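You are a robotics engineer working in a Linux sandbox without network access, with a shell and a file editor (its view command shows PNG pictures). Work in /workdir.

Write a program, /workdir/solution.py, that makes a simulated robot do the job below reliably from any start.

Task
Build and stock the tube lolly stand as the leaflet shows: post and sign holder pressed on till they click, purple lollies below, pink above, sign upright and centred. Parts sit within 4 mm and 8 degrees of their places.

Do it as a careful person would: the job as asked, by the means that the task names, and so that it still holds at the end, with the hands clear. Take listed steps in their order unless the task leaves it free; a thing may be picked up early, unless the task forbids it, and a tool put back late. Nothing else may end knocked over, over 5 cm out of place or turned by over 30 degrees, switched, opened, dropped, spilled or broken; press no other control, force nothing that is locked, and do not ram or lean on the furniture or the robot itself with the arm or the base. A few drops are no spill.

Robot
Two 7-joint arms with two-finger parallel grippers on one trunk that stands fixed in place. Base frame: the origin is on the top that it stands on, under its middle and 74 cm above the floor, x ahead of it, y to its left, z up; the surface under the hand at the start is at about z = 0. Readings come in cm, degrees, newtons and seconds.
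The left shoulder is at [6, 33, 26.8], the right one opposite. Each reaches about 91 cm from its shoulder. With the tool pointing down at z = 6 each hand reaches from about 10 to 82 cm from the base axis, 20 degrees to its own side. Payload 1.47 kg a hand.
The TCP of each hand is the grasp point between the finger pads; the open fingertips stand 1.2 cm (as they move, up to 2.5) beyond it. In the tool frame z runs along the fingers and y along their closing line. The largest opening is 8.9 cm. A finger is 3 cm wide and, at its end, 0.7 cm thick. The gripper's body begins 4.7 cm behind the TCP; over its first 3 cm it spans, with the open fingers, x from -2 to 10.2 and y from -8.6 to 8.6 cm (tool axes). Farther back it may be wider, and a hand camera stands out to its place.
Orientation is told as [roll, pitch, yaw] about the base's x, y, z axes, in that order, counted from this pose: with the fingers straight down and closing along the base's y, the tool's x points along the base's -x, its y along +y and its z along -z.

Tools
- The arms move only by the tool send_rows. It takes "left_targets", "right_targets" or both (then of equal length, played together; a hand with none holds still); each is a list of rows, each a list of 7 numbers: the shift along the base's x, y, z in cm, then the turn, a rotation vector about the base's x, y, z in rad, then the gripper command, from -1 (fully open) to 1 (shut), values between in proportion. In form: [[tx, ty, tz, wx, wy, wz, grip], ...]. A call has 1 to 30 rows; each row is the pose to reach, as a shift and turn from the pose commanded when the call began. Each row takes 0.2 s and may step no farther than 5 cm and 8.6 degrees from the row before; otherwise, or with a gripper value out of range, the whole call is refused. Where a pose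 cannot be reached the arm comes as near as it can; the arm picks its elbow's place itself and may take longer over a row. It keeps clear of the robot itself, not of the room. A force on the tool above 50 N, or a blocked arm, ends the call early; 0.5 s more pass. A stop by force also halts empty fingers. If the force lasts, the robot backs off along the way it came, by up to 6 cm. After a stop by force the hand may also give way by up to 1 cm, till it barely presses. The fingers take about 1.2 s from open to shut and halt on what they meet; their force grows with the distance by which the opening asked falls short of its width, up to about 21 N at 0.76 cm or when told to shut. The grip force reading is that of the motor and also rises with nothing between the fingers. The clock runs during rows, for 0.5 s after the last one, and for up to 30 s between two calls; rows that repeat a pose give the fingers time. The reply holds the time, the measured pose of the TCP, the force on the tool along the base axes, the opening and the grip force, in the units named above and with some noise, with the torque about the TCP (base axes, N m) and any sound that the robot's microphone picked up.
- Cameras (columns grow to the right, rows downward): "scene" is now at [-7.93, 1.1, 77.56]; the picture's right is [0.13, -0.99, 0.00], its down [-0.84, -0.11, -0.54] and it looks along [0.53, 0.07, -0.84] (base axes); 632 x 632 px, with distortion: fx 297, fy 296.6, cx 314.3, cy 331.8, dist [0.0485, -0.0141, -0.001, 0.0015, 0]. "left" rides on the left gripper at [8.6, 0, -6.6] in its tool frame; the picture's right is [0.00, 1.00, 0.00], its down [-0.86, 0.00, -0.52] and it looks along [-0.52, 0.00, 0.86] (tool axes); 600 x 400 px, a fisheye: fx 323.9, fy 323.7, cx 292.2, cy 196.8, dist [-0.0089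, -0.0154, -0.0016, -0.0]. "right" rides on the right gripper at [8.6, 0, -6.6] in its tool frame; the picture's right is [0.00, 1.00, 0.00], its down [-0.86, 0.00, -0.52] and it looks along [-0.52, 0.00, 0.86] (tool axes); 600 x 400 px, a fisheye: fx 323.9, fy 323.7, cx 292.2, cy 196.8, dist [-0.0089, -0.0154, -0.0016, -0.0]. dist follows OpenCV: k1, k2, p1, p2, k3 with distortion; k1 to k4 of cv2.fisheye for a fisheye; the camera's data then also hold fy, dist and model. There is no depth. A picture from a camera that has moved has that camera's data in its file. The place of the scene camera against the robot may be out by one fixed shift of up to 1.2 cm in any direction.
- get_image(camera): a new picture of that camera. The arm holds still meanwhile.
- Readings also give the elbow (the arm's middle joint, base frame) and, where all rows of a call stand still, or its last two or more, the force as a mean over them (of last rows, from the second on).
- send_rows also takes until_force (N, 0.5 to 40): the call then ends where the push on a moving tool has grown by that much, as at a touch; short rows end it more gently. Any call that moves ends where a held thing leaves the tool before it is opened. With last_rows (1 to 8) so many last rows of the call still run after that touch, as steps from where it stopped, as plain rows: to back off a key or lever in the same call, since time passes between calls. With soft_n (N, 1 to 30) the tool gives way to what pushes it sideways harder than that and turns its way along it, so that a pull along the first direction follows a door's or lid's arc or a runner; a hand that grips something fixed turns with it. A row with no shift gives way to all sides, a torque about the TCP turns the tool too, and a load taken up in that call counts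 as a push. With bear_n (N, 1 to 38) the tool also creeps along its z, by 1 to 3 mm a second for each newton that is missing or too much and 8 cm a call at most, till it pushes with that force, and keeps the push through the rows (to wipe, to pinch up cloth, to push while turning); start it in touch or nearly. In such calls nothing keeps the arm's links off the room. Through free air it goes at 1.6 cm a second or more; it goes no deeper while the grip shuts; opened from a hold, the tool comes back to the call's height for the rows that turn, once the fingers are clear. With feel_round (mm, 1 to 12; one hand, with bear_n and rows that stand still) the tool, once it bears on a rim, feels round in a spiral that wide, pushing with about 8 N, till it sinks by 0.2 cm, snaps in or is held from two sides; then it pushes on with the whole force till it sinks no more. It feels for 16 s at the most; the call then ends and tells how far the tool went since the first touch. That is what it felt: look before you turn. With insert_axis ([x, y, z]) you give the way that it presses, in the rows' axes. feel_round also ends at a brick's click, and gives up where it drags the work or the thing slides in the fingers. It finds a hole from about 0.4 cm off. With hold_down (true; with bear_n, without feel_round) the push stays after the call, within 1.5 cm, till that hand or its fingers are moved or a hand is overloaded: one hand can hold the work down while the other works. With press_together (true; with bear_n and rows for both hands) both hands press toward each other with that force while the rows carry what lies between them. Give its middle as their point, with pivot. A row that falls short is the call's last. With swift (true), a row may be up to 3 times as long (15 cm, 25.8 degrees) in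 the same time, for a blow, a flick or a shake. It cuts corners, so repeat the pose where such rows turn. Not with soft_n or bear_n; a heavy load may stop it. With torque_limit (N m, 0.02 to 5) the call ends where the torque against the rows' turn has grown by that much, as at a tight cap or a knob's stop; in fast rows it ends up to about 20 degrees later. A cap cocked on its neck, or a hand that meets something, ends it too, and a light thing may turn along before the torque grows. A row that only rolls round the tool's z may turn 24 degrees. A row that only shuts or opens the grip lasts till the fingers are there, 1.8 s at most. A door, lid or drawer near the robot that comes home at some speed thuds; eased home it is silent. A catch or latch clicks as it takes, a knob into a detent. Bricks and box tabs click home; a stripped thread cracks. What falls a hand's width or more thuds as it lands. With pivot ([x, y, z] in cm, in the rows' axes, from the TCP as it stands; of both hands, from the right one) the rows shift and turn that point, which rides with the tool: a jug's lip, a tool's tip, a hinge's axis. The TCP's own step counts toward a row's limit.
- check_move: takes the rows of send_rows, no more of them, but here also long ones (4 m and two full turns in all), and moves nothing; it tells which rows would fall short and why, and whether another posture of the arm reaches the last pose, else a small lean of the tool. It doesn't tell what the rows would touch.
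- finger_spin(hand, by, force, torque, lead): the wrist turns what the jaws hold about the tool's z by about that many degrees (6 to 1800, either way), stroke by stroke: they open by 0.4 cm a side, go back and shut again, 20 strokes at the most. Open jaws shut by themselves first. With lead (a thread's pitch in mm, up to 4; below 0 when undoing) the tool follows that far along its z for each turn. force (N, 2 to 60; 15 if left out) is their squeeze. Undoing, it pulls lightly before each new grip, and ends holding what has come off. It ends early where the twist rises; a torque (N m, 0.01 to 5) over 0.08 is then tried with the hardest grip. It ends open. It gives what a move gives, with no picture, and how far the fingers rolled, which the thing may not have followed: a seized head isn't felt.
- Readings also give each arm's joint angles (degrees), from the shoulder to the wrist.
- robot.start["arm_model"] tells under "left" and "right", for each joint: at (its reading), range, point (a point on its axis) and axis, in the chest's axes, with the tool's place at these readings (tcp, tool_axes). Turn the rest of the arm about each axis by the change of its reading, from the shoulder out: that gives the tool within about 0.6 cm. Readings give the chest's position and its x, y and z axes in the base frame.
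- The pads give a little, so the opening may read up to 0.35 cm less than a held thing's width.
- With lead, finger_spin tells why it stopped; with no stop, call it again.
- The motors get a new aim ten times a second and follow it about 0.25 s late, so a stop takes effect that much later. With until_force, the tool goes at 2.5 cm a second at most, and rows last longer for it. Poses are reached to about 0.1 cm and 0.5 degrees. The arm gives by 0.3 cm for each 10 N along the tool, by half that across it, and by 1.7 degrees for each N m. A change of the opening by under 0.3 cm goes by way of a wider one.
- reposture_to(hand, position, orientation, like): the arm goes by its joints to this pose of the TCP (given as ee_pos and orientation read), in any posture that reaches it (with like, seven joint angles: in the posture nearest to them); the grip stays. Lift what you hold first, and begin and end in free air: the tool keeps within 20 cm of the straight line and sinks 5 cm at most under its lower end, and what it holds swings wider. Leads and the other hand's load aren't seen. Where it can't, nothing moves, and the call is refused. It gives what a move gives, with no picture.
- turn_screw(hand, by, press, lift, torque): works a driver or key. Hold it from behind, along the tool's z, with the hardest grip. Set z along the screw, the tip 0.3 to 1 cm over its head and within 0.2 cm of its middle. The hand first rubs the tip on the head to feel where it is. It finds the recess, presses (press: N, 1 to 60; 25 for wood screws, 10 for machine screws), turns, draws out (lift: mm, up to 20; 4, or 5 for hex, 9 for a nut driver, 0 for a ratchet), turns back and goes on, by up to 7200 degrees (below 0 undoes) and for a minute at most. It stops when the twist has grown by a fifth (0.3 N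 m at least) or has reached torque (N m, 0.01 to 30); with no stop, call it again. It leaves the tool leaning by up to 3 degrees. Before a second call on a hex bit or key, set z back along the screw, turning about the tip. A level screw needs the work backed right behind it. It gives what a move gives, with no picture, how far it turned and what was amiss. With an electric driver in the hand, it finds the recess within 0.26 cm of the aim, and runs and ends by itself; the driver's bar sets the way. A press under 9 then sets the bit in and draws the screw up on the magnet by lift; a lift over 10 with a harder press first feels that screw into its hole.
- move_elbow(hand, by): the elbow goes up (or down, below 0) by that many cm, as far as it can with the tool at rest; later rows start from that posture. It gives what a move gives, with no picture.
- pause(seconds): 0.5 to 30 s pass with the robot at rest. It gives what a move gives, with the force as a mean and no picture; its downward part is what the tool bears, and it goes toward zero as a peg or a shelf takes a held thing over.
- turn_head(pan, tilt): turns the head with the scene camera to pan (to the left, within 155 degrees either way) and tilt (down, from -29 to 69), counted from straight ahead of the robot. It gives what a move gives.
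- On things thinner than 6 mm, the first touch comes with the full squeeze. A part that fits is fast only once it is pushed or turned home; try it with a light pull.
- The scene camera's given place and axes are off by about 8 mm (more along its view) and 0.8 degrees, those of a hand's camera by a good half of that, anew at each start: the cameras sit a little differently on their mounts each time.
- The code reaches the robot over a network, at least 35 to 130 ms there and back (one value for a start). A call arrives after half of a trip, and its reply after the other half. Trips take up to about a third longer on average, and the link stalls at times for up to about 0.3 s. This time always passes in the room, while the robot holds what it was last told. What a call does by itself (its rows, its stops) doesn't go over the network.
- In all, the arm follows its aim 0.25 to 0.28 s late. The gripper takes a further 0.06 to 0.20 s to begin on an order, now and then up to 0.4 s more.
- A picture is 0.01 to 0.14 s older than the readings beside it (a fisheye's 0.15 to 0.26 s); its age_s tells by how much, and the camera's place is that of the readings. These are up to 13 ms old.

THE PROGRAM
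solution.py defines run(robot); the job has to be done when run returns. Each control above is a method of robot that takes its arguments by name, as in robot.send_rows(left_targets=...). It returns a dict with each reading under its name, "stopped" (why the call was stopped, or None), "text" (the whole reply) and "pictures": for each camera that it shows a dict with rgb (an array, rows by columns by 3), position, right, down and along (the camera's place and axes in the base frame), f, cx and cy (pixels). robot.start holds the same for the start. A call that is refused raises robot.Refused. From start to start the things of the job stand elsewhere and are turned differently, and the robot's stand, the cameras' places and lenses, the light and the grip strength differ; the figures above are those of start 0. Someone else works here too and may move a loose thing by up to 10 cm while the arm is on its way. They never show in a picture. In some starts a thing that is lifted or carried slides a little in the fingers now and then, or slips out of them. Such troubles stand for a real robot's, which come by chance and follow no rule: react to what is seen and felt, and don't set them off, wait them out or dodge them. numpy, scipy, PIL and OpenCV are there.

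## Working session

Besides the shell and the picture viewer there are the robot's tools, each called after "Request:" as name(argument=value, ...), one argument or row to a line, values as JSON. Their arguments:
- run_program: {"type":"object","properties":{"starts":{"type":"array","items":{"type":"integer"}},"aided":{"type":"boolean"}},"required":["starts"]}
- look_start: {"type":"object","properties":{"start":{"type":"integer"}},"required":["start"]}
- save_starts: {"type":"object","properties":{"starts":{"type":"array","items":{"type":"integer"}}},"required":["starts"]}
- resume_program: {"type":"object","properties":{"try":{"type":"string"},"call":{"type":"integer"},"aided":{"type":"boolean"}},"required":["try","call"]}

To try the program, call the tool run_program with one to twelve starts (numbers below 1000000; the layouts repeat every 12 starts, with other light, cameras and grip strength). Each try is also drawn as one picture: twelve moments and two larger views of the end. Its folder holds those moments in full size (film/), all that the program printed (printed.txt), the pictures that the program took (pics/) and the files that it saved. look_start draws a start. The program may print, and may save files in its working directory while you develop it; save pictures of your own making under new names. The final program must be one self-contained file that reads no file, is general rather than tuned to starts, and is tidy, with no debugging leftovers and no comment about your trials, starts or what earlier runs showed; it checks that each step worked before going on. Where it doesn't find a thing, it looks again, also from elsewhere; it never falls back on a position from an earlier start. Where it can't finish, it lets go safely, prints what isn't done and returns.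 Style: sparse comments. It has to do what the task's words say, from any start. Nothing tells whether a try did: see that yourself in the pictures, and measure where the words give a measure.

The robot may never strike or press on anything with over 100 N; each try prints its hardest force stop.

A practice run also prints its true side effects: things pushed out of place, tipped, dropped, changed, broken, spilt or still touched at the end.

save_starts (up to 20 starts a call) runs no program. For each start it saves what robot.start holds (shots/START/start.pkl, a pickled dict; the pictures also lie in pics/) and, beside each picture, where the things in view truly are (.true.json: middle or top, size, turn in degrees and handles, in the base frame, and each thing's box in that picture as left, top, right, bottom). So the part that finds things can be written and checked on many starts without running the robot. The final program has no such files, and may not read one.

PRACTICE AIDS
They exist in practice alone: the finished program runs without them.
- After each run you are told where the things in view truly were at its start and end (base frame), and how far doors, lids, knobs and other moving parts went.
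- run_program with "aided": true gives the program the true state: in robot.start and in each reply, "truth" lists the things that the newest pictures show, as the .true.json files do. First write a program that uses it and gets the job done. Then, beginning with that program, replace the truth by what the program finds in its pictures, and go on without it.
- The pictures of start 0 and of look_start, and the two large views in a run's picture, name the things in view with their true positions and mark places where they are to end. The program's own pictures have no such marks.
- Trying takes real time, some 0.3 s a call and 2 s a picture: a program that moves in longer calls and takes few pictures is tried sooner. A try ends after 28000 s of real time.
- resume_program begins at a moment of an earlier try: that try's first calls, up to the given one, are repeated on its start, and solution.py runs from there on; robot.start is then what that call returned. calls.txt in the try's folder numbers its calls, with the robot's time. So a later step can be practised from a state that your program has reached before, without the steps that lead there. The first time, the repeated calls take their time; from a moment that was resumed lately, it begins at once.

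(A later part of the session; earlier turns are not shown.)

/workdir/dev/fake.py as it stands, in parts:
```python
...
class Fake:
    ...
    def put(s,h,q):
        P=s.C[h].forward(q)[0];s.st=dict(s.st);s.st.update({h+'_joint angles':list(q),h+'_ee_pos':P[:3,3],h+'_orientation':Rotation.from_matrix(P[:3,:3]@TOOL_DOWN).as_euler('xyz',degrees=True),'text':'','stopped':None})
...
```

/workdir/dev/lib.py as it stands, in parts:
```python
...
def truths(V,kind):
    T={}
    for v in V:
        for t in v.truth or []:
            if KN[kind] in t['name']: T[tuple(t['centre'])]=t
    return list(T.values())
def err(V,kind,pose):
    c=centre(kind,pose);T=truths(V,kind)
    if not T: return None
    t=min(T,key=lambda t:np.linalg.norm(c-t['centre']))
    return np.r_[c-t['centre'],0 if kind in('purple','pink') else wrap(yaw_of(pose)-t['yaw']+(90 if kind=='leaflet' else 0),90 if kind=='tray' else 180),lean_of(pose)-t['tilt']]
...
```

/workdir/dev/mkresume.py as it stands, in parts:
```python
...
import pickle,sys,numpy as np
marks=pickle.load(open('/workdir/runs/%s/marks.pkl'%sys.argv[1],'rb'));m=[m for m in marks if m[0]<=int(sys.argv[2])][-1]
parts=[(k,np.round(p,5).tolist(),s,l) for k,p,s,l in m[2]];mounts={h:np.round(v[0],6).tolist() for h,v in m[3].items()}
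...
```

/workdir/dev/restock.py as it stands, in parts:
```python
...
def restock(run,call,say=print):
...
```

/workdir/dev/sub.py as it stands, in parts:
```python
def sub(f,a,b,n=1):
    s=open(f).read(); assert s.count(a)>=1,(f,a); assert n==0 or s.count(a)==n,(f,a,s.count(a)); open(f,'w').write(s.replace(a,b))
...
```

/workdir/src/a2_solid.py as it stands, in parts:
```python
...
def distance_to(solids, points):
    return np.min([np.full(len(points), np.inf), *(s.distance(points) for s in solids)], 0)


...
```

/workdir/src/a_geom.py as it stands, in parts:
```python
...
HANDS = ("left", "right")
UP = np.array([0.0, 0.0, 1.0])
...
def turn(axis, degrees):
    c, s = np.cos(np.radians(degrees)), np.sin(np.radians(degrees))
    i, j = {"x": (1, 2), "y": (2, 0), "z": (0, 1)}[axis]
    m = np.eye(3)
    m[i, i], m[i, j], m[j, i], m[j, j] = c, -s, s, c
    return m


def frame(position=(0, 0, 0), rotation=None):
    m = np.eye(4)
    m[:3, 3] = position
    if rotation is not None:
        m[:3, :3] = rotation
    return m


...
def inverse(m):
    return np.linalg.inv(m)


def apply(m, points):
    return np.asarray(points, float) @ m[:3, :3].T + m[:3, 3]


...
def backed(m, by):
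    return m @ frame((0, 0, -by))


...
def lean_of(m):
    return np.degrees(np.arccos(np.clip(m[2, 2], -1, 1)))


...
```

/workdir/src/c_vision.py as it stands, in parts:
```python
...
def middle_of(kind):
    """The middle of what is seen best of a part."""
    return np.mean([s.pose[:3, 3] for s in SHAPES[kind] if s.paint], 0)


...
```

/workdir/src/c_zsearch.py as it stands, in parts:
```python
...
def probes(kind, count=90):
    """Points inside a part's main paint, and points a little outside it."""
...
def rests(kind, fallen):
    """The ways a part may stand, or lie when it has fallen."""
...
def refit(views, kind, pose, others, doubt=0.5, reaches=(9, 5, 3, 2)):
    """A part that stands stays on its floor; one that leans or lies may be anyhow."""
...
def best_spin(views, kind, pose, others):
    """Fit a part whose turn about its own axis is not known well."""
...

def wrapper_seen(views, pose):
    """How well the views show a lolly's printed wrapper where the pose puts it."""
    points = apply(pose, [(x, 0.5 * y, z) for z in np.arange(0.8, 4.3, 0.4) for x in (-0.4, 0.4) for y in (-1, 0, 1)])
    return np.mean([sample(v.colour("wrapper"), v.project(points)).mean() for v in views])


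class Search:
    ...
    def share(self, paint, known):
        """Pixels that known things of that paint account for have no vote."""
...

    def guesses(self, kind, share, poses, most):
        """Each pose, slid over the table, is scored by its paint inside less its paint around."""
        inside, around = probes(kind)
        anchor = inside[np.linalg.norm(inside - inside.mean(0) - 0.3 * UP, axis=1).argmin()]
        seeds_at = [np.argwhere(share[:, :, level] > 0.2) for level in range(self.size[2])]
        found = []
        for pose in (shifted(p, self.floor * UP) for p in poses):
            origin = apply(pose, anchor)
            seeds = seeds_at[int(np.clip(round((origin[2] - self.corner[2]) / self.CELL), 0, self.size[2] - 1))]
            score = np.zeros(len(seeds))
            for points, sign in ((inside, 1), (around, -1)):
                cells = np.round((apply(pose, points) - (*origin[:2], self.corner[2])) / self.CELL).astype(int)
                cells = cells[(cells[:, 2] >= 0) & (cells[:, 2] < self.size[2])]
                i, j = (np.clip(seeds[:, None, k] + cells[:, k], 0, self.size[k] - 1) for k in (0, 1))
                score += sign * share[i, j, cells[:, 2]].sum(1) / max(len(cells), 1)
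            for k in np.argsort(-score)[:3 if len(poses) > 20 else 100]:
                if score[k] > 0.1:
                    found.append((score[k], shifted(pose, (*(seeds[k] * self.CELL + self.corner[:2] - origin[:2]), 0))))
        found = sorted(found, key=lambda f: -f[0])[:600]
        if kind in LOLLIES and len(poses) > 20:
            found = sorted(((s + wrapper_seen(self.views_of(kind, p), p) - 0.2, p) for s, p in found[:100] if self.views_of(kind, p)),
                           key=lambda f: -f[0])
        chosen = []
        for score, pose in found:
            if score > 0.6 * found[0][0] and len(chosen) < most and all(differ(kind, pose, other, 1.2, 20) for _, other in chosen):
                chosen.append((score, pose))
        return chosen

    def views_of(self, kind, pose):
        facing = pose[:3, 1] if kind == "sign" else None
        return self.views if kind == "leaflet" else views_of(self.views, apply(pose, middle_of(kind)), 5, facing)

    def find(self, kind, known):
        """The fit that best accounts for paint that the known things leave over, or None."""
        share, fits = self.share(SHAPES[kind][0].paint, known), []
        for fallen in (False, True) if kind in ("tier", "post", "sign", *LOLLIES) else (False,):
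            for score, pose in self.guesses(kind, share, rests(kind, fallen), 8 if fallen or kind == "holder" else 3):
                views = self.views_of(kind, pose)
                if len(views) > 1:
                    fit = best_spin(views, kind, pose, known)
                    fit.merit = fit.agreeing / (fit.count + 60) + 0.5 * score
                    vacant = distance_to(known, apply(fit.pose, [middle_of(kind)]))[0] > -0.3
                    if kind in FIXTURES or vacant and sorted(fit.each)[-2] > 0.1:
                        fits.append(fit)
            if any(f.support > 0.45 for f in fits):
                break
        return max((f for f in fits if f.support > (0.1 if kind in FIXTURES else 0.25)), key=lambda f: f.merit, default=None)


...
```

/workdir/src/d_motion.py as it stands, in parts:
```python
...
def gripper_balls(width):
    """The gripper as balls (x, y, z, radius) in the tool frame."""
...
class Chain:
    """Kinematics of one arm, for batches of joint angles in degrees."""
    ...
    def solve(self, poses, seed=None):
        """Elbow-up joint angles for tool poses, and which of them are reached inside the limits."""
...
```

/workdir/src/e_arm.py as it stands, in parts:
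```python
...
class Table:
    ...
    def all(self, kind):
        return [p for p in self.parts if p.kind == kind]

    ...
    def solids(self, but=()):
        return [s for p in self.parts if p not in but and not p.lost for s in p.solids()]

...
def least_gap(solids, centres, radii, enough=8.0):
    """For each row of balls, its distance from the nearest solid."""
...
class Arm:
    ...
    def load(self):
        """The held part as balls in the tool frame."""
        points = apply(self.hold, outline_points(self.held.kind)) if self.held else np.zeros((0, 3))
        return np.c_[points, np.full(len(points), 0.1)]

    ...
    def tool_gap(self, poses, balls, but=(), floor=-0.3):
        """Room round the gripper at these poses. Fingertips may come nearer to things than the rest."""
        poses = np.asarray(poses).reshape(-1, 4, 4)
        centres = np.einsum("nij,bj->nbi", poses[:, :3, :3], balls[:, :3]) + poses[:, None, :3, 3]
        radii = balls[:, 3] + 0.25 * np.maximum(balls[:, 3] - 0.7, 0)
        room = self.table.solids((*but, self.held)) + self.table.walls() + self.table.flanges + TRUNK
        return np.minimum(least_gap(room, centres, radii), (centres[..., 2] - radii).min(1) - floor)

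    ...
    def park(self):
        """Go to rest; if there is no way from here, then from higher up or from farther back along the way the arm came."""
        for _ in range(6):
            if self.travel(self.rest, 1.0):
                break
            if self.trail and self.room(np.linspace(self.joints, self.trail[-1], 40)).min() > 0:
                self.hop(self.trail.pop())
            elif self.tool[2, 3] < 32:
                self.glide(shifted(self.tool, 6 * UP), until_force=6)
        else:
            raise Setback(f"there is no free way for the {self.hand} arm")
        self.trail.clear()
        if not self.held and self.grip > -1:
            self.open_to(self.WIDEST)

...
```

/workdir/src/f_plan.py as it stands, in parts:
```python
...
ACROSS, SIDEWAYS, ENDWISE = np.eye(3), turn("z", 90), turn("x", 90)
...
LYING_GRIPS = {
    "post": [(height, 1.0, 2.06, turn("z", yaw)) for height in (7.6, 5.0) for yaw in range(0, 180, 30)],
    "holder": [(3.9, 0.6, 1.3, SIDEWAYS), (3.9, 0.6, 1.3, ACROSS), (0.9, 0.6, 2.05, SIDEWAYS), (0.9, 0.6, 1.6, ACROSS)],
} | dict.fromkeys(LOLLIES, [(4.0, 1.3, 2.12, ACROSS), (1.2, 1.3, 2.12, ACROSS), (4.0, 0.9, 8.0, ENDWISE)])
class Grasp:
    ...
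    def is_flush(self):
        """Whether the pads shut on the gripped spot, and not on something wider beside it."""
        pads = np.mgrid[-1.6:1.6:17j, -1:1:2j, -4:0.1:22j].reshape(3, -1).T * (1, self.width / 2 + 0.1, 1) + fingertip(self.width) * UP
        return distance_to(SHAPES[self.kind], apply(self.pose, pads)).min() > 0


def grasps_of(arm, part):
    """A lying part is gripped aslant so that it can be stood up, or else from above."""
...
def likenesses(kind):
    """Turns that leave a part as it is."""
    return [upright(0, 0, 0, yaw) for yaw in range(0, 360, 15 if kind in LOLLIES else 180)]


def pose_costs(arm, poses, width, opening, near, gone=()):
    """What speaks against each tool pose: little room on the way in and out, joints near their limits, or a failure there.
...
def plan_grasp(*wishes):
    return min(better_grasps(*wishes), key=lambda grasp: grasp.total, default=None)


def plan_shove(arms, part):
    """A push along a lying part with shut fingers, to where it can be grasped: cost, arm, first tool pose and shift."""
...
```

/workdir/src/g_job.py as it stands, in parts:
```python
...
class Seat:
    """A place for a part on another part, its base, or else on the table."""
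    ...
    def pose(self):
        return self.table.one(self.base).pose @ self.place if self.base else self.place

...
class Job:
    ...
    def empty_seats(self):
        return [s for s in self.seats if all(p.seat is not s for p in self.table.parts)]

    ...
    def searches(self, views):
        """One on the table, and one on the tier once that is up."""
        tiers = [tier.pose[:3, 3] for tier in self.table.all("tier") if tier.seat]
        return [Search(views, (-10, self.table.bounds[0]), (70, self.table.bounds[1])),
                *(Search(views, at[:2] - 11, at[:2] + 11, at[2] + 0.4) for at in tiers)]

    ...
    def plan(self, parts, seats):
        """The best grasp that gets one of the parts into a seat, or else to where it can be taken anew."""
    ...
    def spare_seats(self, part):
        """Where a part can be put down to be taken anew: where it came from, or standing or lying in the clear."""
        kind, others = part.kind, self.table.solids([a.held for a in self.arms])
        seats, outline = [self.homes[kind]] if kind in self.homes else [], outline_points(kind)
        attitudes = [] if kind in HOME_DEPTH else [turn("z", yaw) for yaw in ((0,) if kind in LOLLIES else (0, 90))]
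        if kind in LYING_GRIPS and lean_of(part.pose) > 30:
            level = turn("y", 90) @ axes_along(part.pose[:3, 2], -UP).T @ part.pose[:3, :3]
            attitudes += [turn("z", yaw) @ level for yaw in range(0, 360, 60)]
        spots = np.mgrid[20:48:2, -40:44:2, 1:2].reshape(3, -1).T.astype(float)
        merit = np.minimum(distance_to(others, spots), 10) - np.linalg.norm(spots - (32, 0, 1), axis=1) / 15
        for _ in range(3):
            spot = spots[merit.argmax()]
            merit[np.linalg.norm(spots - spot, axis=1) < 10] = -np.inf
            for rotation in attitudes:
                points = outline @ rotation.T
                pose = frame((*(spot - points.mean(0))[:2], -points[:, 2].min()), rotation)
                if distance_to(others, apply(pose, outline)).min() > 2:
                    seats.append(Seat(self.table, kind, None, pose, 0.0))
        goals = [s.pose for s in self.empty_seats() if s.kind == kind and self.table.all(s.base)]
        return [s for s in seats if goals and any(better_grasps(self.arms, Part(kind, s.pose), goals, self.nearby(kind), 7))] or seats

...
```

View /workdir/pics/post_on_foot.png

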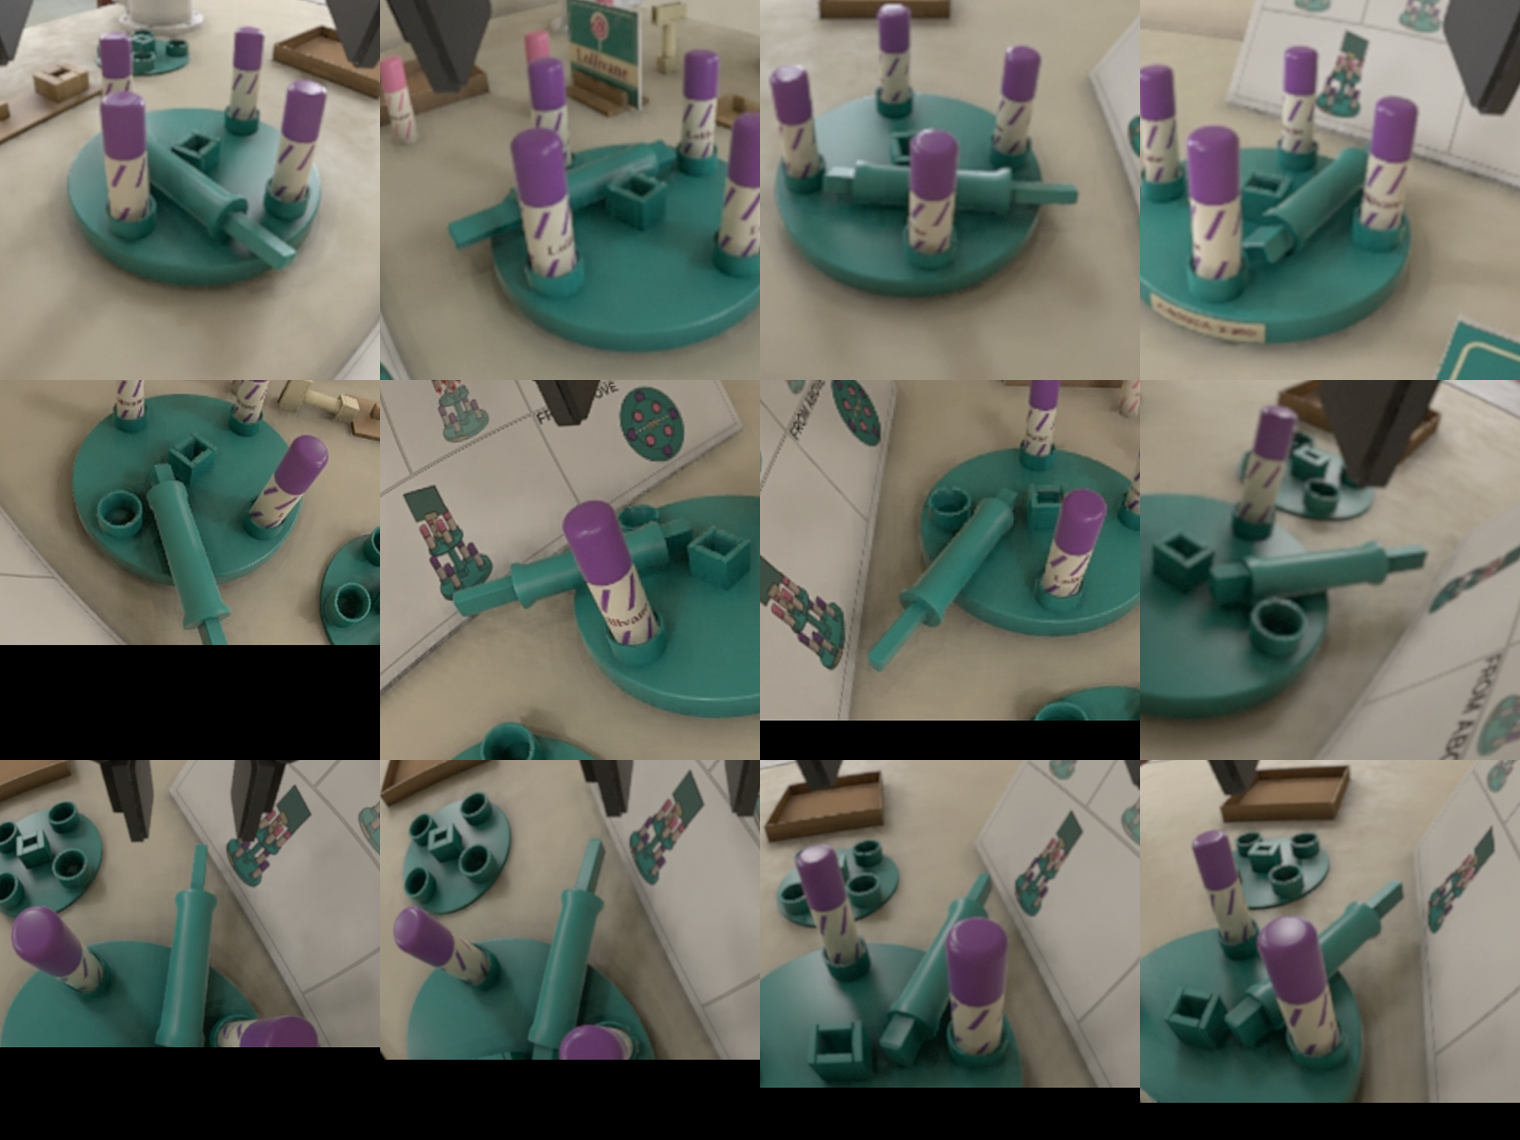

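```bash
cd /workdir && cat > /tmp/d107.py <<'E'
import sys;sys.argv=['x']
__name__='m'
exec(open('/workdir/dev/restock.py').read())
for run,call in (('043_start107',219),('043_start107',262),('043_start115',251),('043_start115',299),('043_start115',404)):
    J,V=restock(run,call)
    t=truths(V,'post')[-1];c=np.array(t['centre'])
    J.table.parts=[p for p in J.table.parts if p.kind!='post']
    S=J.searches(V)[0];known=J.table.solids();share=S.share('teal',known)
    vs=views_of(V,c,5)
    F=[refit(vs,'post',frame(c,turn('z',y)@turn('y',t['tilt']))@frame((0,0,-7.35)),known,.3,(5,3,2)) for y in range(0,360,6)]
    f=max(F,key=lambda f:f.support);f=best_spin(vs,'post',f.pose,known);print(' true fit',f.support,np.array(f.each),f.count,err(V,'post',f.pose),f.pose[:3,2],distance_to(known, apply(f.pose, [middle_of('post')])))
    for s,p in S.guesses('post',share,rests('post',True),8):
        g=best_spin(S.views_of('post',p),'post',p,known)
        print('   %.2f'%s,apply(inverse(f.pose)@p,(0,0,7.35))-(0,0,7.35),'%.0f'%lean_of(inverse(f.pose)@p),'->','%.2f'%g.support,np.array(g.each),apply(inverse(f.pose)@g.pose,(0,0,7.35))-(0,0,7.35))
E
python3 /tmp/d107.py
```

```text
== 043_start107 219 19 views 6s missing ['post'] empty 8
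 true fit 0.4378893213125722 [0.58 0.44 0.43 0.44 0.32] 437 [ 0.03  0.14  0.05 -0.79 -0.13] [ 0.99 -0.13  0.02] [1.33]
   0.20 [0.85 0.33 5.47] 39 -> 0.14 [0.05 0.17 0.07 0.33 0.13] [ 0.32 -0.05  5.65]
   0.19 [-0.08 -0.03  4.88] 28 -> 0.08 [0.12 0.06 0.07 0.02 0.16] [-0.14  0.03  4.56]
   0.18 [0.46 0.19 4.5 ] 28 -> 0.15 [0.1  0.21 0.11 0.3  0.11] [0.43 0.24 4.09]
   0.18 [0.36 0.13 5.95] 23 -> 0.06 [0.12 0.04 0.05 0.   0.06] [-0.14  0.9   5.93]
   0.17 [-0.55  0.75  3.22] 154 -> 0.09 [0.11 0.06 0.14 0.03 0.13] [-0.17  0.36  3.04]
   0.16 [ 0.33 -0.13  5.  ] 1 -> 0.15 [0.12 0.17 0.1  0.11 0.27] [ 0.1  -0.39  4.96]
   0.15 [-0.44 -0.42  4.39] 23 -> 0.16 [0.15 0.14 0.19 0.12 0.19] [-0.25 -0.45  3.95]
   0.15 [0.08 0.97 4.52] 136 -> 0.06 [0.06 0.06 0.07 0.13 0.01] [0.41 0.99 4.8 ]
== 043_start107 219 19 views 6s missing ['post'] empty 8
 true fit 0.4378893213125722 [0.58 0.44 0.43 0.44 0.32] 437 [ 0.03  0.14  0.05 -0.79 -0.13] [ 0.99 -0.13  0.02] [1.33]
   0.20 [0.85 0.33 5.47] 39 -> 0.14 [0.05 0.17 0.07 0.33 0.13] [ 0.32 -0.05  5.65]
   0.19 [-0.08 -0.03  4.88] 28 -> 0.08 [0.12 0.06 0.07 0.02 0.16] [-0.14  0.03  4.56]
   0.18 [0.46 0.19 4.5 ] 28 -> 0.15 [0.1  0.21 0.11 0.3  0.11] [0.43 0.24 4.09]
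   0.18 [0.36 0.13 5.95] 23 -> 0.06 [0.12 0.04 0.05 0.   0.06] [-0.14  0.9   5.93]
   0.17 [-0.55  0.75  3.22] 154 -> 0.09 [0.11 0.06 0.14 0.03 0.13] [-0.17  0.36  3.04]
   0.16 [ 0.33 -0.13  5.  ] 1 -> 0.15 [0.12 0.17 0.1  0.11 0.27] [ 0.1  -0.39  4.96]
   0.15 [-0.44 -0.42  4.39] 23 -> 0.16 [0.15 0.14 0.19 0.12 0.19] [-0.25 -0.45  3.95]
   0.15 [0.08 0.97 4.52] 136 -> 0.06 [0.06 0.06 0.07 0.13 0.01] [0.41 0.99 4.8 ]
== 043_start115 251 19 views 7s missing ['post'] empty 10
    purple  [39.74 10.92  1.86] lean 7 [ 0.   -0.01 -0.07  0.   -0.27]
    holder  [22.28 11.76  1.05] lean 80 [ 0.    0.1   0.02 -2.23 -0.79]
 true fit 0.5390531195644273 [0.4  0.61 0.45 0.61 0.63] 615 [-0.04  0.    0.06  0.75  0.4 ] [ 0.53  0.85 -0.02] [1.18]
   0.53 [-0.35 -0.02  2.74] 21 -> 0.24 [0.35 0.12 0.1  0.24 0.41] [0.02 0.01 2.09]
   0.51 [-0.21  0.22  5.01] 6 -> 0.24 [0.15 0.27 0.23 0.25 0.34] [ 0.05 -0.36  4.74]
   0.47 [-1.05 -0.8   1.37] 155 -> 0.18 [0.23 0.14 0.06 0.23 0.26] [-0.5  -0.66  1.1 ]
   0.47 [-0.02 -0.42  2.36] 178 -> 0.20 [0.2  0.13 0.3  0.23 0.2 ] [-0.11 -0.05  2.02]
   0.45 [ 0.84 -0.08  2.9 ] 167 -> 0.20 [0.1  0.12 0.26 0.3  0.2 ] [ 0.29 -0.2   2.08]
   0.43 [-0.33  0.02  1.47] 30 -> 0.23 [0.26 0.04 0.16 0.35 0.36] [-0.17 -0.24  1.42]
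   0.42 [0.83 0.66 4.27] 16 -> 0.22 [0.25 0.18 0.25 0.25 0.2 ] [-0.02  0.4   4.23]
   0.42 [-0.37 -0.03  3.32] 155 -> 0.16 [0.22 0.13 0.11 0.1  0.26] [-0.22 -0.05  3.05]
== 043_start115 299 19 views 7s missing [] empty 10
    post  [50.01 17.94  2.7 ] lean 89 [ 0.76  1.45 -0.01 16.49 -2.43]
    purple  [39.78 10.95  1.86] lean 7 [ 0.01  0.01 -0.07  0.   -0.35]
    holder  [22.28 11.76  1.05] lean 80 [ 0.    0.1   0.02 -2.23 -0.79]
 true fit 0.5280786370408925 [0.39 0.65 0.55 0.51 0.57] 537 [-0.03  0.01  0.02  1.73  0.22] [ 0.53  0.85 -0.02] [1.14]
   0.47 [-0.23  0.24  5.  ] 6 -> 0.21 [0.28 0.17 0.19 0.18 0.24] [0.03 0.38 5.02]
   0.47 [-0.44  0.25  3.16] 22 -> 0.17 [0.2  0.11 0.23 0.05 0.26] [0.06 0.03 2.49]
   0.45 [-0.05 -0.42  2.35] 178 -> 0.27 [0.3  0.27 0.27 0.15 0.34] [-0.02  0.09  1.64]
   0.45 [-0.34 -0.11  1.62] 22 -> 0.22 [0.14 0.15 0.39 0.06 0.3 ] [-0.07 -0.08  1.14]
   0.43 [0.89 0.25 3.97] 9 -> 0.20 [0.22 0.18 0.21 0.19 0.21] [ 0.26 -0.06  3.75]
   0.43 [-1.11 -0.56  0.6 ] 156 -> 0.15 [0.18 0.13 0.19 0.04 0.17] [-0.63 -0.2   0.35]
   0.42 [-0.4   0.07  2.7 ] 151 -> 0.16 [0.22 0.28 0.06 0.15 0.07] [-0.43  0.14  2.64]
   0.42 [ 0.81 -0.07  2.88] 167 -> 0.18 [0.37 0.15 0.13 0.11 0.16] [0.03 0.19 2.97]
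== 043_start115 404 21 views 7s missing ['post'] empty 8
    holder  [22.28 11.76  1.05] lean 80 [ 0.    0.1   0.02 -2.23 -0.79]
 true fit 0.5695162138018557 [0.55 0.61 0.59 0.61 0.48] 750 [-0.03  0.01  0.07 -2.27  0.26] [ 0.53  0.85 -0.02] [1.18]
   0.46 [-0.39  0.14  3.84] 22 -> 0.11 [0.18 0.12 0.1  0.04 0.06] [-0.05  0.4   4.22]
   0.44 [-0.18  0.28  5.  ] 6 -> 0.15 [0.12 0.14 0.22 0.17 0.14] [0.04 0.38 5.1 ]
   0.44 [-1.18 -0.27  2.83] 156 -> 0.11 [0.12 0.16 0.09 0.06 0.09] [-0.64 -0.28  2.94]
   0.43 [-0.08 -0.13  2.78] 177 -> 0.20 [0.14 0.18 0.27 0.24 0.21] [0.04 0.14 2.14]
   0.38 [-1.09 -0.71  1.36] 154 -> 0.16 [0.1  0.27 0.26 0.15 0.06] [-0.73 -0.35  1.47]
   0.37 [-0.38  0.27  2.58] 23 -> 0.09 [0.04 0.08 0.08 0.1  0.22] [-0.24  0.21  2.8 ]
   0.37 [0.8  0.16 3.31] 167 -> 0.15 [0.12 0.14 0.21 0.18 0.12] [0.13 0.28 3.4 ]
   0.37 [0.77 0.21 4.5 ] 18 -> 0.13 [0.12 0.11 0.11 0.13 0.21] [0.39 0.2  3.83]
```

```bash
cd /workdir && cp -r src keep/src_1340 && cat dev/sub.py && python3 - <<'E'
exec(open('dev/sub.py').read())
sub(Z,'''    def guesses(self, kind, share, poses, most):
        """Each pose, slid over the table, is scored by its paint inside less its paint around."""
        inside, around = probes(kind)
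''','''    def hideouts(self, paint, known):
        """The free cells in which a thing would not stand out from known things of its paint."""
        share = self.share(paint, [])
        cells = np.argwhere(share > 0.1)
        share[tuple(cells.T)] *= distance_to(known, cells * self.CELL + self.corner) > 0
        return share

    def guesses(self, kind, share, poses, most, hideouts=0.0):
        """Each pose, slid over the table, is scored by its paint inside less its paint around."""
        (inside, around), likely = probes(kind), np.maximum(share, 0.4 * hideouts)
''')
sub(Z,'np.argwhere(share[:, :, level] > 0.2)','np.argwhere(likely[:, :, level] > 0.2)')
sub(Z,'for points, sign in ((inside, 1), (around, -1)):','for points, votes, sign in ((inside, likely, 1), (around, share, -1)):')
sub(Z,'score += sign * share[i, j','score += sign * votes[i, j')
sub(Z,'''            for score, pose in self.guesses(kind, share, rests(kind, fallen), 8 if fallen or kind == "holder" else 3):''',
'''            hideouts = self.hideouts("teal", known) if fallen and kind == "post" else 0.0
            for score, pose in self.guesses(kind, share, rests(kind, fallen), 8 if fallen or kind == "holder" else 3, hideouts):''')
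E
sed -i "s/rests('post',True),8)/rests('post',True),8,S.hideouts('teal',known))/; s/('043_start107',262),//" /tmp/d107.py; python3 /tmp/d107.py; grep -n STOCK runs/043_start107/dev.txt runs/043_start115/dev.txt
```

```text
def sub(f,a,b,n=1):
    s=open(f).read(); assert s.count(a)>=1,(f,a); assert n==0 or s.count(a)==n,(f,a,s.count(a)); open(f,'w').write(s.replace(a,b))
A='src/e_arm.py';P='src/f_plan.py';G='src/g_job.py';Z='src/c_zsearch.py';V='src/c_vision.py'
== 043_start107 219 19 views 8s missing ['post'] empty 8
 true fit 0.4378893213125722 [0.58 0.44 0.43 0.44 0.32] 437 [ 0.03  0.14  0.05 -0.79 -0.13] [ 0.99 -0.13  0.02] [1.33]
   0.34 [ 5.42  1.99 -0.58] 111 -> 0.15 [0.11 0.11 0.22 0.09 0.21] [ 5.26  1.47 -0.12]
   0.34 [ 0.2  -0.16  4.  ] 1 -> 0.17 [0.2  0.16 0.1  0.11 0.31] [ 0.28 -0.12  3.61]
   0.33 [4.26 1.51 0.26] 95 -> 0.12 [0.11 0.19 0.07 0.07 0.19] [ 4.39  0.94 -0.09]
   0.33 [3.61 1.25 0.84] 73 -> 0.08 [0.09 0.13 0.06 0.03 0.22] [3.76 1.07 0.77]
   0.33 [0.46 0.19 4.5 ] 28 -> 0.15 [0.1  0.21 0.11 0.3  0.11] [0.43 0.24 4.09]
   0.33 [ 0.27 -0.09  2.  ] 175 -> 0.23 [0.23 0.21 0.22 0.28 0.25] [ 0.24 -0.3   1.6 ]
   0.33 [2.48 0.81 0.31] 89 -> 0.07 [0.03 0.15 0.04 0.02 0.11] [2.52 0.5  0.27]
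   0.33 [ 14.23   4.78 -23.66] 142 -> 0.15 [0.22 0.08 0.23 0.1  0.1 ] [ 13.8    4.72 -23.97]
== 043_start115 251 19 views 8s missing [] empty 10
    post  [42.07  3.67  3.14] lean 91 [-0.05  0.01  0.06  0.66  0.38]
    purple  [39.74 10.92  1.86] lean 7 [ 0.   -0.01 -0.07  0.   -0.27]
    holder  [22.28 11.76  1.05] lean 80 [ 0.    0.1   0.02 -2.23 -0.79]
 true fit 0.5390531195644273 [0.4  0.61 0.45 0.61 0.63] 615 [-0.04  0.    0.06  0.75  0.4 ] [ 0.53  0.85 -0.02] [1.18]
   0.54 [-0.31 -0.12  1.63] 21 -> 0.29 [0.32 0.16 0.15 0.35 0.45] [-0.05 -0.02  1.44]
   0.53 [-0.07 -0.07  1.68] 6 -> 0.22 [0.3  0.19 0.12 0.25 0.28] [-0.06  0.02  1.7 ]
   0.52 [-0.08  0.16  0.37] 3 -> 0.54 [0.4  0.6  0.44 0.61 0.63] [0. 0. 0.]
   0.50 [-0.09 -0.01  2.1 ] 178 -> 0.22 [0.24 0.13 0.25 0.31 0.24] [-0.12  0.01  2.12]
   0.48 [0.85 0.42 5.04] 10 -> 0.23 [0.18 0.12 0.25 0.29 0.31] [0.51 0.27 4.91]
   0.48 [0.83 0.   2.83] 171 -> 0.21 [0.19 0.14 0.2  0.26 0.32] [0.21 0.15 2.56]
   0.47 [-1.05 -0.8   1.37] 155 -> 0.18 [0.23 0.14 0.06 0.23 0.26] [-0.5  -0.66  1.1 ]
   0.45 [-0.23  0.9   1.04] 18 -> 0.19 [0.18 0.16 0.21 0.17 0.23] [-0.25  0.92  0.5 ]
== 043_start115 299 19 views 8s missing [] empty 10
    post  [50.01 17.91  2.69] lean 88 [ 0.74  1.43  0.01 16.42 -2.72]
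    purple  [39.78 10.95  1.86] lean 7 [ 0.01  0.01 -0.07  0.   -0.35]
    holder  [22.28 11.76  1.05] lean 80 [ 0.    0.1   0.02 -2.23 -0.79]
 true fit 0.5280786370408925 [0.39 0.65 0.55 0.51 0.57] 537 [-0.03  0.01  0.02  1.73  0.22] [ 0.53  0.85 -0.02] [1.14]
   0.51 [-0.1  -0.06  1.66] 6 -> 0.25 [0.14 0.35 0.24 0.31 0.24] [ 0.19 -0.12  1.39]
   0.49 [-0.12  0.    2.09] 178 -> 0.28 [0.32 0.28 0.27 0.17 0.33] [-0.03  0.09  1.6 ]
   0.48 [-0.34 -0.11  1.62] 22 -> 0.22 [0.14 0.15 0.39 0.06 0.3 ] [-0.07 -0.08  1.14]
   0.47 [-0.44  0.25  3.16] 22 -> 0.17 [0.2  0.11 0.23 0.05 0.26] [0.06 0.03 2.49]
   0.46 [0.89 0.18 4.59] 11 -> 0.19 [0.16 0.2  0.18 0.16 0.21] [0.44 0.05 4.48]
   0.46 [0.8  0.02 2.81] 171 -> 0.21 [0.21 0.23 0.22 0.18 0.22] [0.16 0.04 2.23]
   0.45 [-1.11 -0.56  0.6 ] 156 -> 0.15 [0.18 0.13 0.19 0.04 0.17] [-0.63 -0.2   0.35]
   0.45 [-0.44  0.45  1.25] 27 -> 0.20 [0.17 0.4  0.12 0.25 0.12] [-0.05  0.14  1.09]
== 043_start115 404 21 views 8s missing [] empty 8
    post  [42.83  4.92  3.06] lean 91 [0.74 1.24 0.01 0.83 0.17]
    holder  [22.28 11.76  1.05] lean 80 [ 0.    0.1   0.02 -2.23 -0.79]
 true fit 0.5695162138018557 [0.55 0.61 0.59 0.61 0.48] 750 [-0.03  0.01  0.07 -2.27  0.26] [ 0.53  0.85 -0.02] [1.18]
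   0.49 [-0.1   0.29  1.46] 2 -> 0.26 [0.23 0.3  0.23 0.3  0.25] [0.02 0.01 1.45]
   0.46 [-0.11  0.07  2.78] 6 -> 0.16 [0.13 0.18 0.16 0.2  0.14] [-0.1   0.16  3.01]
   0.46 [-0.08  0.02  2.09] 177 -> 0.22 [0.15 0.2  0.28 0.3  0.24] [0.02 0.09 1.66]
   0.46 [-0.18  0.28  5.  ] 6 -> 0.15 [0.12 0.14 0.22 0.17 0.14] [0.04 0.38 5.1 ]
   0.46 [-0.39  0.14  3.84] 22 -> 0.11 [0.18 0.12 0.1  0.04 0.06] [-0.05  0.4   4.22]
   0.45 [-0.34  0.1   2.11] 21 -> 0.17 [0.34 0.12 0.1  0.07 0.14] [0.16 0.   1.92]
   0.44 [-1.18 -0.27  2.83] 156 -> 0.11 [0.12 0.16 0.09 0.06 0.09] [-0.64 -0.28  2.94]
   0.43 [-0.07  0.33 -0.46] 174 -> 0.22 [0.17 0.25 0.25 0.25 0.18] [ 0.02  0.04 -0.3 ]
runs/043_start107/dev.txt:1:  56 STOCK 10 views; edges [-51.5  67.5  66. ] [array([ 0.3 ,  0.17,  0.58, -0.14,  0.69, -0.19]), array([ 0.39,  0.09,  0.17, -0.4 ,  0.54, -0.06])]
runs/043_start107/dev.txt:38: 219 STOCK 19 views; edges [-51.5  67.5  66. ] 
runs/043_start107/dev.txt:40: 268 STOCK 19 views; edges [-51.5  67.5  66. ] 
runs/043_start107/dev.txt:42: 312 STOCK 19 views; edges [-51.5  67.5  66. ] 
runs/043_start107/dev.txt:44: 362 STOCK 19 views; edges [-51.5  67.5  66. ] 
runs/043_start107/dev.txt:46: 405 STOCK 19 views; edges [-51.5  67.5  66. ] 
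runs/043_start107/dev.txt:48: 445 STOCK 19 views; edges [-51.5  67.5  66. ] 
runs/043_start107/dev.txt:50: 485 STOCK 19 views; edges [-51.5  67.5  66. ] 
runs/043_start107/dev.txt:52: 534 STOCK 19 views; edges [-51.5  67.5  66. ] 
runs/043_start107/dev.txt:54: 578 STOCK 19 views; edges [-51.5  67.5  66. ] 
runs/043_start115/dev.txt:1:  56 STOCK 10 views; edges [-52.  67.  66.] [array([ 0.05, -0.08,  0.22, -0.24,  0.3 ,  0.23]), array([ 0.13, -0.07,  0.41,  0.16,  0.56,  0.01])]
runs/043_start115/dev.txt:23: 154 STOCK 19 views; edges [-52.  67.  66.] 
runs/043_start115/dev.txt:39: 251 STOCK 19 views; edges [-52.  67.  66.] 
runs/043_start115/dev.txt:43: 299 STOCK 19 views; edges [-52.  67.  66.] 
runs/043_start115/dev.txt:64: 404 STOCK 19 views; edges [-52.  67.  66.] 
runs/043_start115/dev.txt:67: 452 STOCK 19 views; edges [-52.  67.  66.] 
runs/043_start115/dev.txt:70: 495 STOCK 19 views; edges [-52.  67.  66.] 
runs/043_start115/dev.txt:73: 544 STOCK 19 views; edges [-52.  67.  66.] 
runs/043_start115/dev.txt:76: 590 STOCK 19 views; edges [-52.  67.  66.] 
runs/043_start115/dev.txt:79: 630 STOCK 19 views; edges [-52.  67.  66.] 
runs/043_start115/dev.txt:82: 670 STOCK 19 views; edges [-52.  67.  66.] 
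runs/043_start115/dev.txt:85: 718 STOCK 19 views; edges [-52.  67.  66.] 
runs/043_start115/dev.txt:88: 761 STOCK 19 views; edges [-52.  67.  66.] 
```

```bash
cd /workdir && cp keep/src_1340/c_zsearch.py src/ && python3 - <<'E'
exec(open('dev/sub.py').read())
sub(Z,'''def wrapper_seen(''','''def best_slide(views, kind, pose, others):
    """A lying part that does not stand out all along may lie farther along its axis, or the other way round."""
    middle = frame(middle_of(kind))
    starts = [pose @ middle @ frame(slide * UP, turn("x", flip)) @ inverse(middle) for slide in range(-6, 7) for flip in (0, 180)]
    return max((refit(views, kind, start, others, reaches=(9, 4, 2)) for start in starts), key=lambda f: f.agreeing).pose


def wrapper_seen(''')
sub(Z,'''                    fit = best_spin(views, kind, pose, known)
''','''                    fit = best_spin(views, kind, pose, known)
                    if fallen and kind == "post" and all(f.support < 0.4 for f in (fit, *fits)):
                        fit = best_spin(views, kind, best_slide(views, kind, pose, known), known)
''')
E
cat > /tmp/d107.py <<'E'
import sys;sys.argv=['x']
__name__='m'
exec(open('/workdir/dev/restock.py').read())
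from multiprocessing import Pool
def one(a):
    o=[];J,V=restock(*a,say=lambda *x:o.append(' '.join(map(str,x))));return '\n'.join(l for l in o if l.startswith('==') or 'post' in l)
import __main__;one.__module__='__main__'
with Pool(4) as P:
  for r in P.map(one,[('043_start107',c) for c in (219,268,312,362,405)]+[('043_start115',c) for c in (251,299,404,452,495,544)]): print(r)
E
nproc; python3 /tmp/d107.py
```

```text
2
== 043_start107 219 19 views 36s missing [] empty 8
    post  [30.51  6.03  2.66] lean 87 [ 0.07  0.28 -0.1  -3.1  -1.61]
== 043_start107 268 19 views 35s missing [] empty 8
    post  [30.44  5.61  3.12] lean 89 [ 0.03  0.11  0.1  -0.3   0.35]
== 043_start107 312 19 views 45s missing [] empty 8
    post  [30.47  5.83  2.85] lean 88 [ 0.04  0.19 -0.06 -2.01 -0.53]
== 043_start107 362 19 views 37s missing [] empty 8
    post  [30.47  5.68  2.99] lean 89 [ 0.05  0.13  0.04 -0.94 -0.19]
== 043_start107 405 19 views 39s missing ['post'] empty 8
== 043_start115 251 19 views 20s missing [] empty 10
    post  [42.09  3.66  3.14] lean 91 [-0.04  0.    0.06  0.5   0.41]
== 043_start115 299 19 views 17s missing [] empty 10
    post  [42.08  3.67  3.08] lean 91 [-0.03  0.01  0.02  1.67  0.22]
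== 043_start115 404 21 views 22s missing [] empty 8
    post  [42.05  3.7   3.13] lean 91 [-0.03  0.01  0.07 -2.22  0.26]
== 043_start115 452 19 views 18s missing [] empty 8
    post  [42.07  3.69  3.08] lean 91 [-0.04  0.02  0.02  1.2   0.27]
== 043_start115 495 19 views 20s missing [] empty 8
    post  [42.1   3.66  3.14] lean 91 [-0.02 -0.    0.06  0.37  0.42]
== 043_start115 544 19 views 12s missing [] empty 8
    post  [42.06  3.73  3.11] lean 91 [-0.04  0.06  0.05  0.69  0.25]
```

```bash
cd /workdir && python3 - <<'E'
exec(open('dev/sub.py').read())
sub(G,'self.table.solids([a.held for a in self.arms])','self.table.solids([part, *(a.held for a in self.arms)])')
sub(G,'''        for _ in range(3):
            spot = spots[merit.argmax()]''','''        for _ in range(6):
            spot = spots[merit.argmax()]''')
E
cat dev/mkresume.py; cat > /tmp/d107.py <<'E'
import sys;sys.argv=['x']
__name__='m'
exec(open('/workdir/dev/restock.py').read())
for a in (('043_start107',219),('043_start115',404),('043_start106',258)):
    J,V=restock(*a)
    F=Fake(0);F.start=J.link.state;F.st=dict(F.start);F.C={h:Chain(F.start,h) for h in HANDS}
    for arm in J.arms: F.put(arm.hand,arm.chain.solve(arm.rest)[0][0])
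    J.link.state=F.st
    kind=J.empty_seats()[0].kind
    if kind=='post':
        m=pickle.load(open('/workdir/runs/%s/marks.pkl'%a[0],'rb'))[0];J.homes['post']=Seat(J.table,'post',None,[p for k,p,s,l in m[2] if k=='post'][0],1.8)
    loose=[p for p in J.table.all(kind) if not p.seat and (kind=='post' or p.pose[0,3]<30)];t=time.time()
    seats=[s for s in J.empty_seats() if s.kind==kind]
    g=J.plan(loose,seats)
    print(g and (g.arm.hand,g.total,g.pose[:3,3],(g.source@g.pose)[:3,2]),time.time()-t,[s.pose[:3,3] for s in J.spare_seats(loose[0])])
    if not g: print(plan_shove(J.arms,loose[0]))
E
python3 /tmp/d107.py
```

```text
"""python3 dev/mkresume.py RUN markcall right left -> /tmp/res.py, which restores the program's knowledge"""
import pickle,sys,numpy as np
marks=pickle.load(open('/workdir/runs/%s/marks.pkl'%sys.argv[1],'rb'));m=[m for m in marks if m[0]<=int(sys.argv[2])][-1]
parts=[(k,np.round(p,5).tolist(),s,l) for k,p,s,l in m[2]];mounts={h:np.round(v[0],6).tolist() for h,v in m[3].items()}
open('/tmp/res.py','w').write('''
_init=Job.__init__
def _restore(j,robot):
    _init(j,robot);j.calibrated=True;j.table.bounds[:2]=%s,%s;j.table.parts=[]
    def fix(p): p=np.array(p);return frame(p[:3,3],Rotation.from_matrix(p[:3,:3]).as_matrix())
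    for k,p,s,l in %r: j.table.parts.append(Part(k,fix(p),s or None));j.table.parts[-1].lost=l
    for p in j.table.parts:
        if p.seat: p.seat=min((s for s in j.seats if s.kind==p.kind),key=lambda s:gap(s.pose,p.pose)[0])
        elif p.kind in HOME_DEPTH and lean_of(p.pose)<1: j.homes[p.kind]=Seat(j.table,p.kind,None,p.pose,HOME_DEPTH[p.kind])
    for a in j.arms: a.camera.mount=fix(%r[a.hand]);a.grip=float(np.clip(1-2*a.width/8.9,-1,1))
Job.__init__=_restore
'''%(sys.argv[3],sys.argv[4],parts,mounts))
print(m[0],m[1])
== 043_start107 219 19 views 15s missing [] empty 8
    post  [30.51  6.03  2.66] lean 87 [ 0.07  0.28 -0.1  -3.1  -1.61]
None 22.87931513786316 [array([16.25,  9.03,  0.8 ])]
None
== 043_start115 404 21 views 8s missing [] empty 8
    post  [42.05  3.7   3.13] lean 91 [-0.03  0.01  0.07 -2.22  0.26]
    holder  [22.28 11.76  1.05] lean 80 [ 0.    0.1   0.02 -2.23 -0.79]
('left', np.float64(6.675473093241209), array([-2.05,  0.  , 13.38]), array([-0.19, -0.5 , -0.85])) 1.7284858226776123 [array([16.86, 20.09,  0.8 ]), array([ 12.76, -40.  ,   1.29]), array([ 42.38, -46.27,   1.29]), array([ 49.62, -46.27,   1.29]), array([16.38, 27.73,  1.29]), array([16.38, 40.27,  1.29]), array([ 24.76, -40.  ,   1.29])]
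== 043_start106 258 18 views 3s missing [] empty 10
    purple  [50.85 25.28  1.07] lean 90 [-0.06  0.01 -0.01  0.   -0.24]
    purple  [21.96 21.5   1.07] lean 88 [-0.   -0.03  0.14  0.   -2.41]
('right', np.float64(12.568123308280985), array([-1.65,  0.  ,  1.2 ]), array([-0.01, -0.04, -1.  ])) 36.48407220840454 [array([ 19.99, -40.  ,  -0.  ]), array([ 15.73, -40.  ,   1.07]), array([ 17.86, -43.7 ,   1.07]), array([21.99, 24.  , -0.  ]), array([17.73, 24.  ,  1.07]), array([19.86, 20.3 ,  1.07]), array([ 41.99, -40.  ,  -0.  ]), array([ 19.99, -30.  ,  -0.  ]), array([ 15.73, -30.  ,   1.07]), array([ 17.86, -33.7 ,   1.07]), array([ 17.86, -26.3 ,   1.07]), array([ 31.99, -40.  ,  -0.  ]), array([ 27.73, -40.  ,   1.07]), array([ 29.86, -43.7 ,   1.07]), array([ 33.99, -12.  ,  -0.  ])]
```

```bash
cd /workdir && python3 - <<'E'
exec(open('dev/sub.py').read())
sub(P,'''    "post": [(height, 1.0, 2.06, turn("z", yaw)) for height in (7.6, 5.0) for yaw in range(0, 180, 30)],''',
'''    "post": [(12.6, 1.3, 1.25, SIDEWAYS), *((z, 1.0, 2.06, turn("z", yaw)) for z in (8.3, 5.0) for yaw in range(0, 180, 30))],''')
E
sed -i "s/,('043_start106',258))/)/" /tmp/d107.py; python3 /tmp/d107.py
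```

```text
== 043_start107 219 19 views 15s missing [] empty 8
    post  [30.51  6.03  2.66] lean 87 [ 0.07  0.28 -0.1  -3.1  -1.61]
None 21.403815269470215 [array([16.25,  9.03,  0.8 ]), array([40.38, 17.73,  1.3 ]), array([24.76, 24.  ,  1.3 ])]
None
== 043_start115 404 21 views 10s missing [] empty 8
    post  [42.05  3.7   3.13] lean 91 [-0.03  0.01  0.07 -2.22  0.26]
    holder  [22.28 11.76  1.05] lean 80 [ 0.    0.1   0.02 -2.23 -0.79]
('left', np.float64(6.675473093241209), array([-2.05,  0.  , 13.38]), array([-0.19, -0.5 , -0.85])) 1.56856369972229 [array([16.86, 20.09,  0.8 ]), array([ 12.76, -40.  ,   1.29]), array([ 42.38, -46.27,   1.29]), array([ 49.62, -46.27,   1.29]), array([16.38, 27.73,  1.29]), array([16.38, 40.27,  1.29]), array([ 24.76, -40.  ,   1.29])]
```

```bash
cd /workdir && cat > /tmp/e107.py <<'E'
exec(open('/tmp/d107.py').read().replace("('043_start115',404)","").split("    g=J.plan")[0])
part=loose[0];print(part.pose,[ (p.kind,p.pose[:3,3]) for p in J.table.parts if p.kind in('purple','foot','leaflet')])
arm=J.arms[1];R=[]
for g in grasps_of(arm,part):
    if not g.is_flush(): continue
    for l in likenesses('post'):
        p=part.pose@l@g.pose
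        if p[2,2]>-.2: continue
        b=gripper_balls(g.opening)
        gp=min(arm.tool_gap([backed(p,k) for k in (0,2,5)],b,[part]))
        own=least_gap(part.solids(), apply(p, b[:, :3])[None], b[:, 3] + 0.3 * (b[:, 3] > 0.9))[0]
        R.append((gp,own,g.width,g.opening,g.pose[2,3],p[:3,2],p[2,1],pose_costs(arm,[p],g.width,g.opening,[part])[0]))
for r in sorted(R,key=lambda r:-r[0])[:12]: print(np.array(r[:5]),r[5:])
E
python3 /tmp/e107.py
```

```text
== 043_start107 219 19 views 14s missing [] empty 8
    post  [30.51  6.03  2.66] lean 87 [ 0.07  0.28 -0.1  -3.1  -1.61]
[[ 0.16  0.02  0.99 30.51]
 [ 0.91  0.39 -0.16  6.03]
 [-0.39  0.92  0.05  2.66]
 [ 0.    0.    0.    1.  ]] [('leaflet', array([50.76, -0.28,  0.  ])), ('foot', array([35.36,  7.71,  0.  ])), ('purple', array([34.35, 14.23,  1.8 ])), ('purple', array([28.84,  6.7 ,  1.8 ])), ('purple', array([36.37,  1.19,  1.8 ])), ('purple', array([41.88,  8.72,  1.8 ]))]
[ 0.87  0.34  1.25  1.95 13.96] (array([-0.51, -0.26, -0.82]), np.float64(-0.3850273605468715), np.float64(inf))
[ 0.72  0.79  1.25  2.85 13.96] (array([-0.51, -0.26, -0.82]), np.float64(-0.3850273605468715), np.float64(inf))
[ 0.4   0.79  1.25  2.85 13.79] (array([-0.51, -0.26, -0.82]), np.float64(-0.3850273605468715), np.float64(inf))
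[-0.07  0.61  1.25  2.85 13.53] (array([-0.51, -0.26, -0.82]), np.float64(-0.3850273605468715), np.float64(inf))
[-0.21  0.79  2.06  3.66  7.6 ] (array([-0.02, -0.39, -0.92]), np.float64(-0.3850273605468715), np.float64(inf))
[-0.21  0.35  2.06  2.76  7.6 ] (array([-0.02, -0.39, -0.92]), np.float64(-0.3850273605468715), np.float64(inf))
[-0.21  0.79  2.06  3.66  7.6 ] (array([-0.02, -0.39, -0.92]), np.float64(0.38502736054687137), np.float64(inf))
[-0.21  0.35  2.06  2.76  7.6 ] (array([-0.02, -0.39, -0.92]), np.float64(0.38502736054687137), np.float64(inf))
[-0.43  0.79  2.06  3.66  7.6 ] (array([-0.02, -0.39, -0.92]), np.float64(0.38502736054687137), np.float64(inf))
[-0.43  0.79  2.06  3.66  7.6 ] (array([-0.02, -0.39, -0.92]), np.float64(-0.3850273605468715), np.float64(inf))
[-0.78  0.79  2.06  3.66  3.64] (array([ 0.61,  0.44, -0.67]), np.float64(0.6057714502204716), np.float64(inf))
[-0.78  0.34  2.06  2.76  3.64] (array([ 0.61,  0.44, -0.67]), np.float64(0.6057714502204716), np.float64(inf))
```

```bash
cd /workdir && cat > /tmp/e107.py <<'E'
exec(open('/tmp/d107.py').read().replace("('043_start115',404)","").split("    g=J.plan")[0])
part=loose[0]
for o in J.table.all('purple'):
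    o.lost=True;print(o.pose[:3,3],[(g:=plan_grasp([a],part,[part.pose])) and g.total for a in J.arms]);o.lost=False
LYING_GRIPS['post']+=[(14.0,1.3,1.25,SIDEWAYS),(14.0,1.3,.83,ACROSS)]
g=J.plan(loose,seats);print(g and (g.arm.hand,g.total,g.pose[:3,3],(g.source@g.pose)[:3,2]))
E
python3 /tmp/e107.py
```

```text
== 043_start107 219 19 views 15s missing [] empty 8
    post  [30.51  6.03  2.66] lean 87 [ 0.07  0.28 -0.1  -3.1  -1.61]
[34.35 14.23  1.8 ] [None, None]
[28.84  6.7   1.8 ] [None, None]
[36.37  1.19  1.8 ] [None, None]
[41.88  8.72  1.8 ] [np.float64(18.993515882849568), np.float64(19.80167810770788)]
None
```

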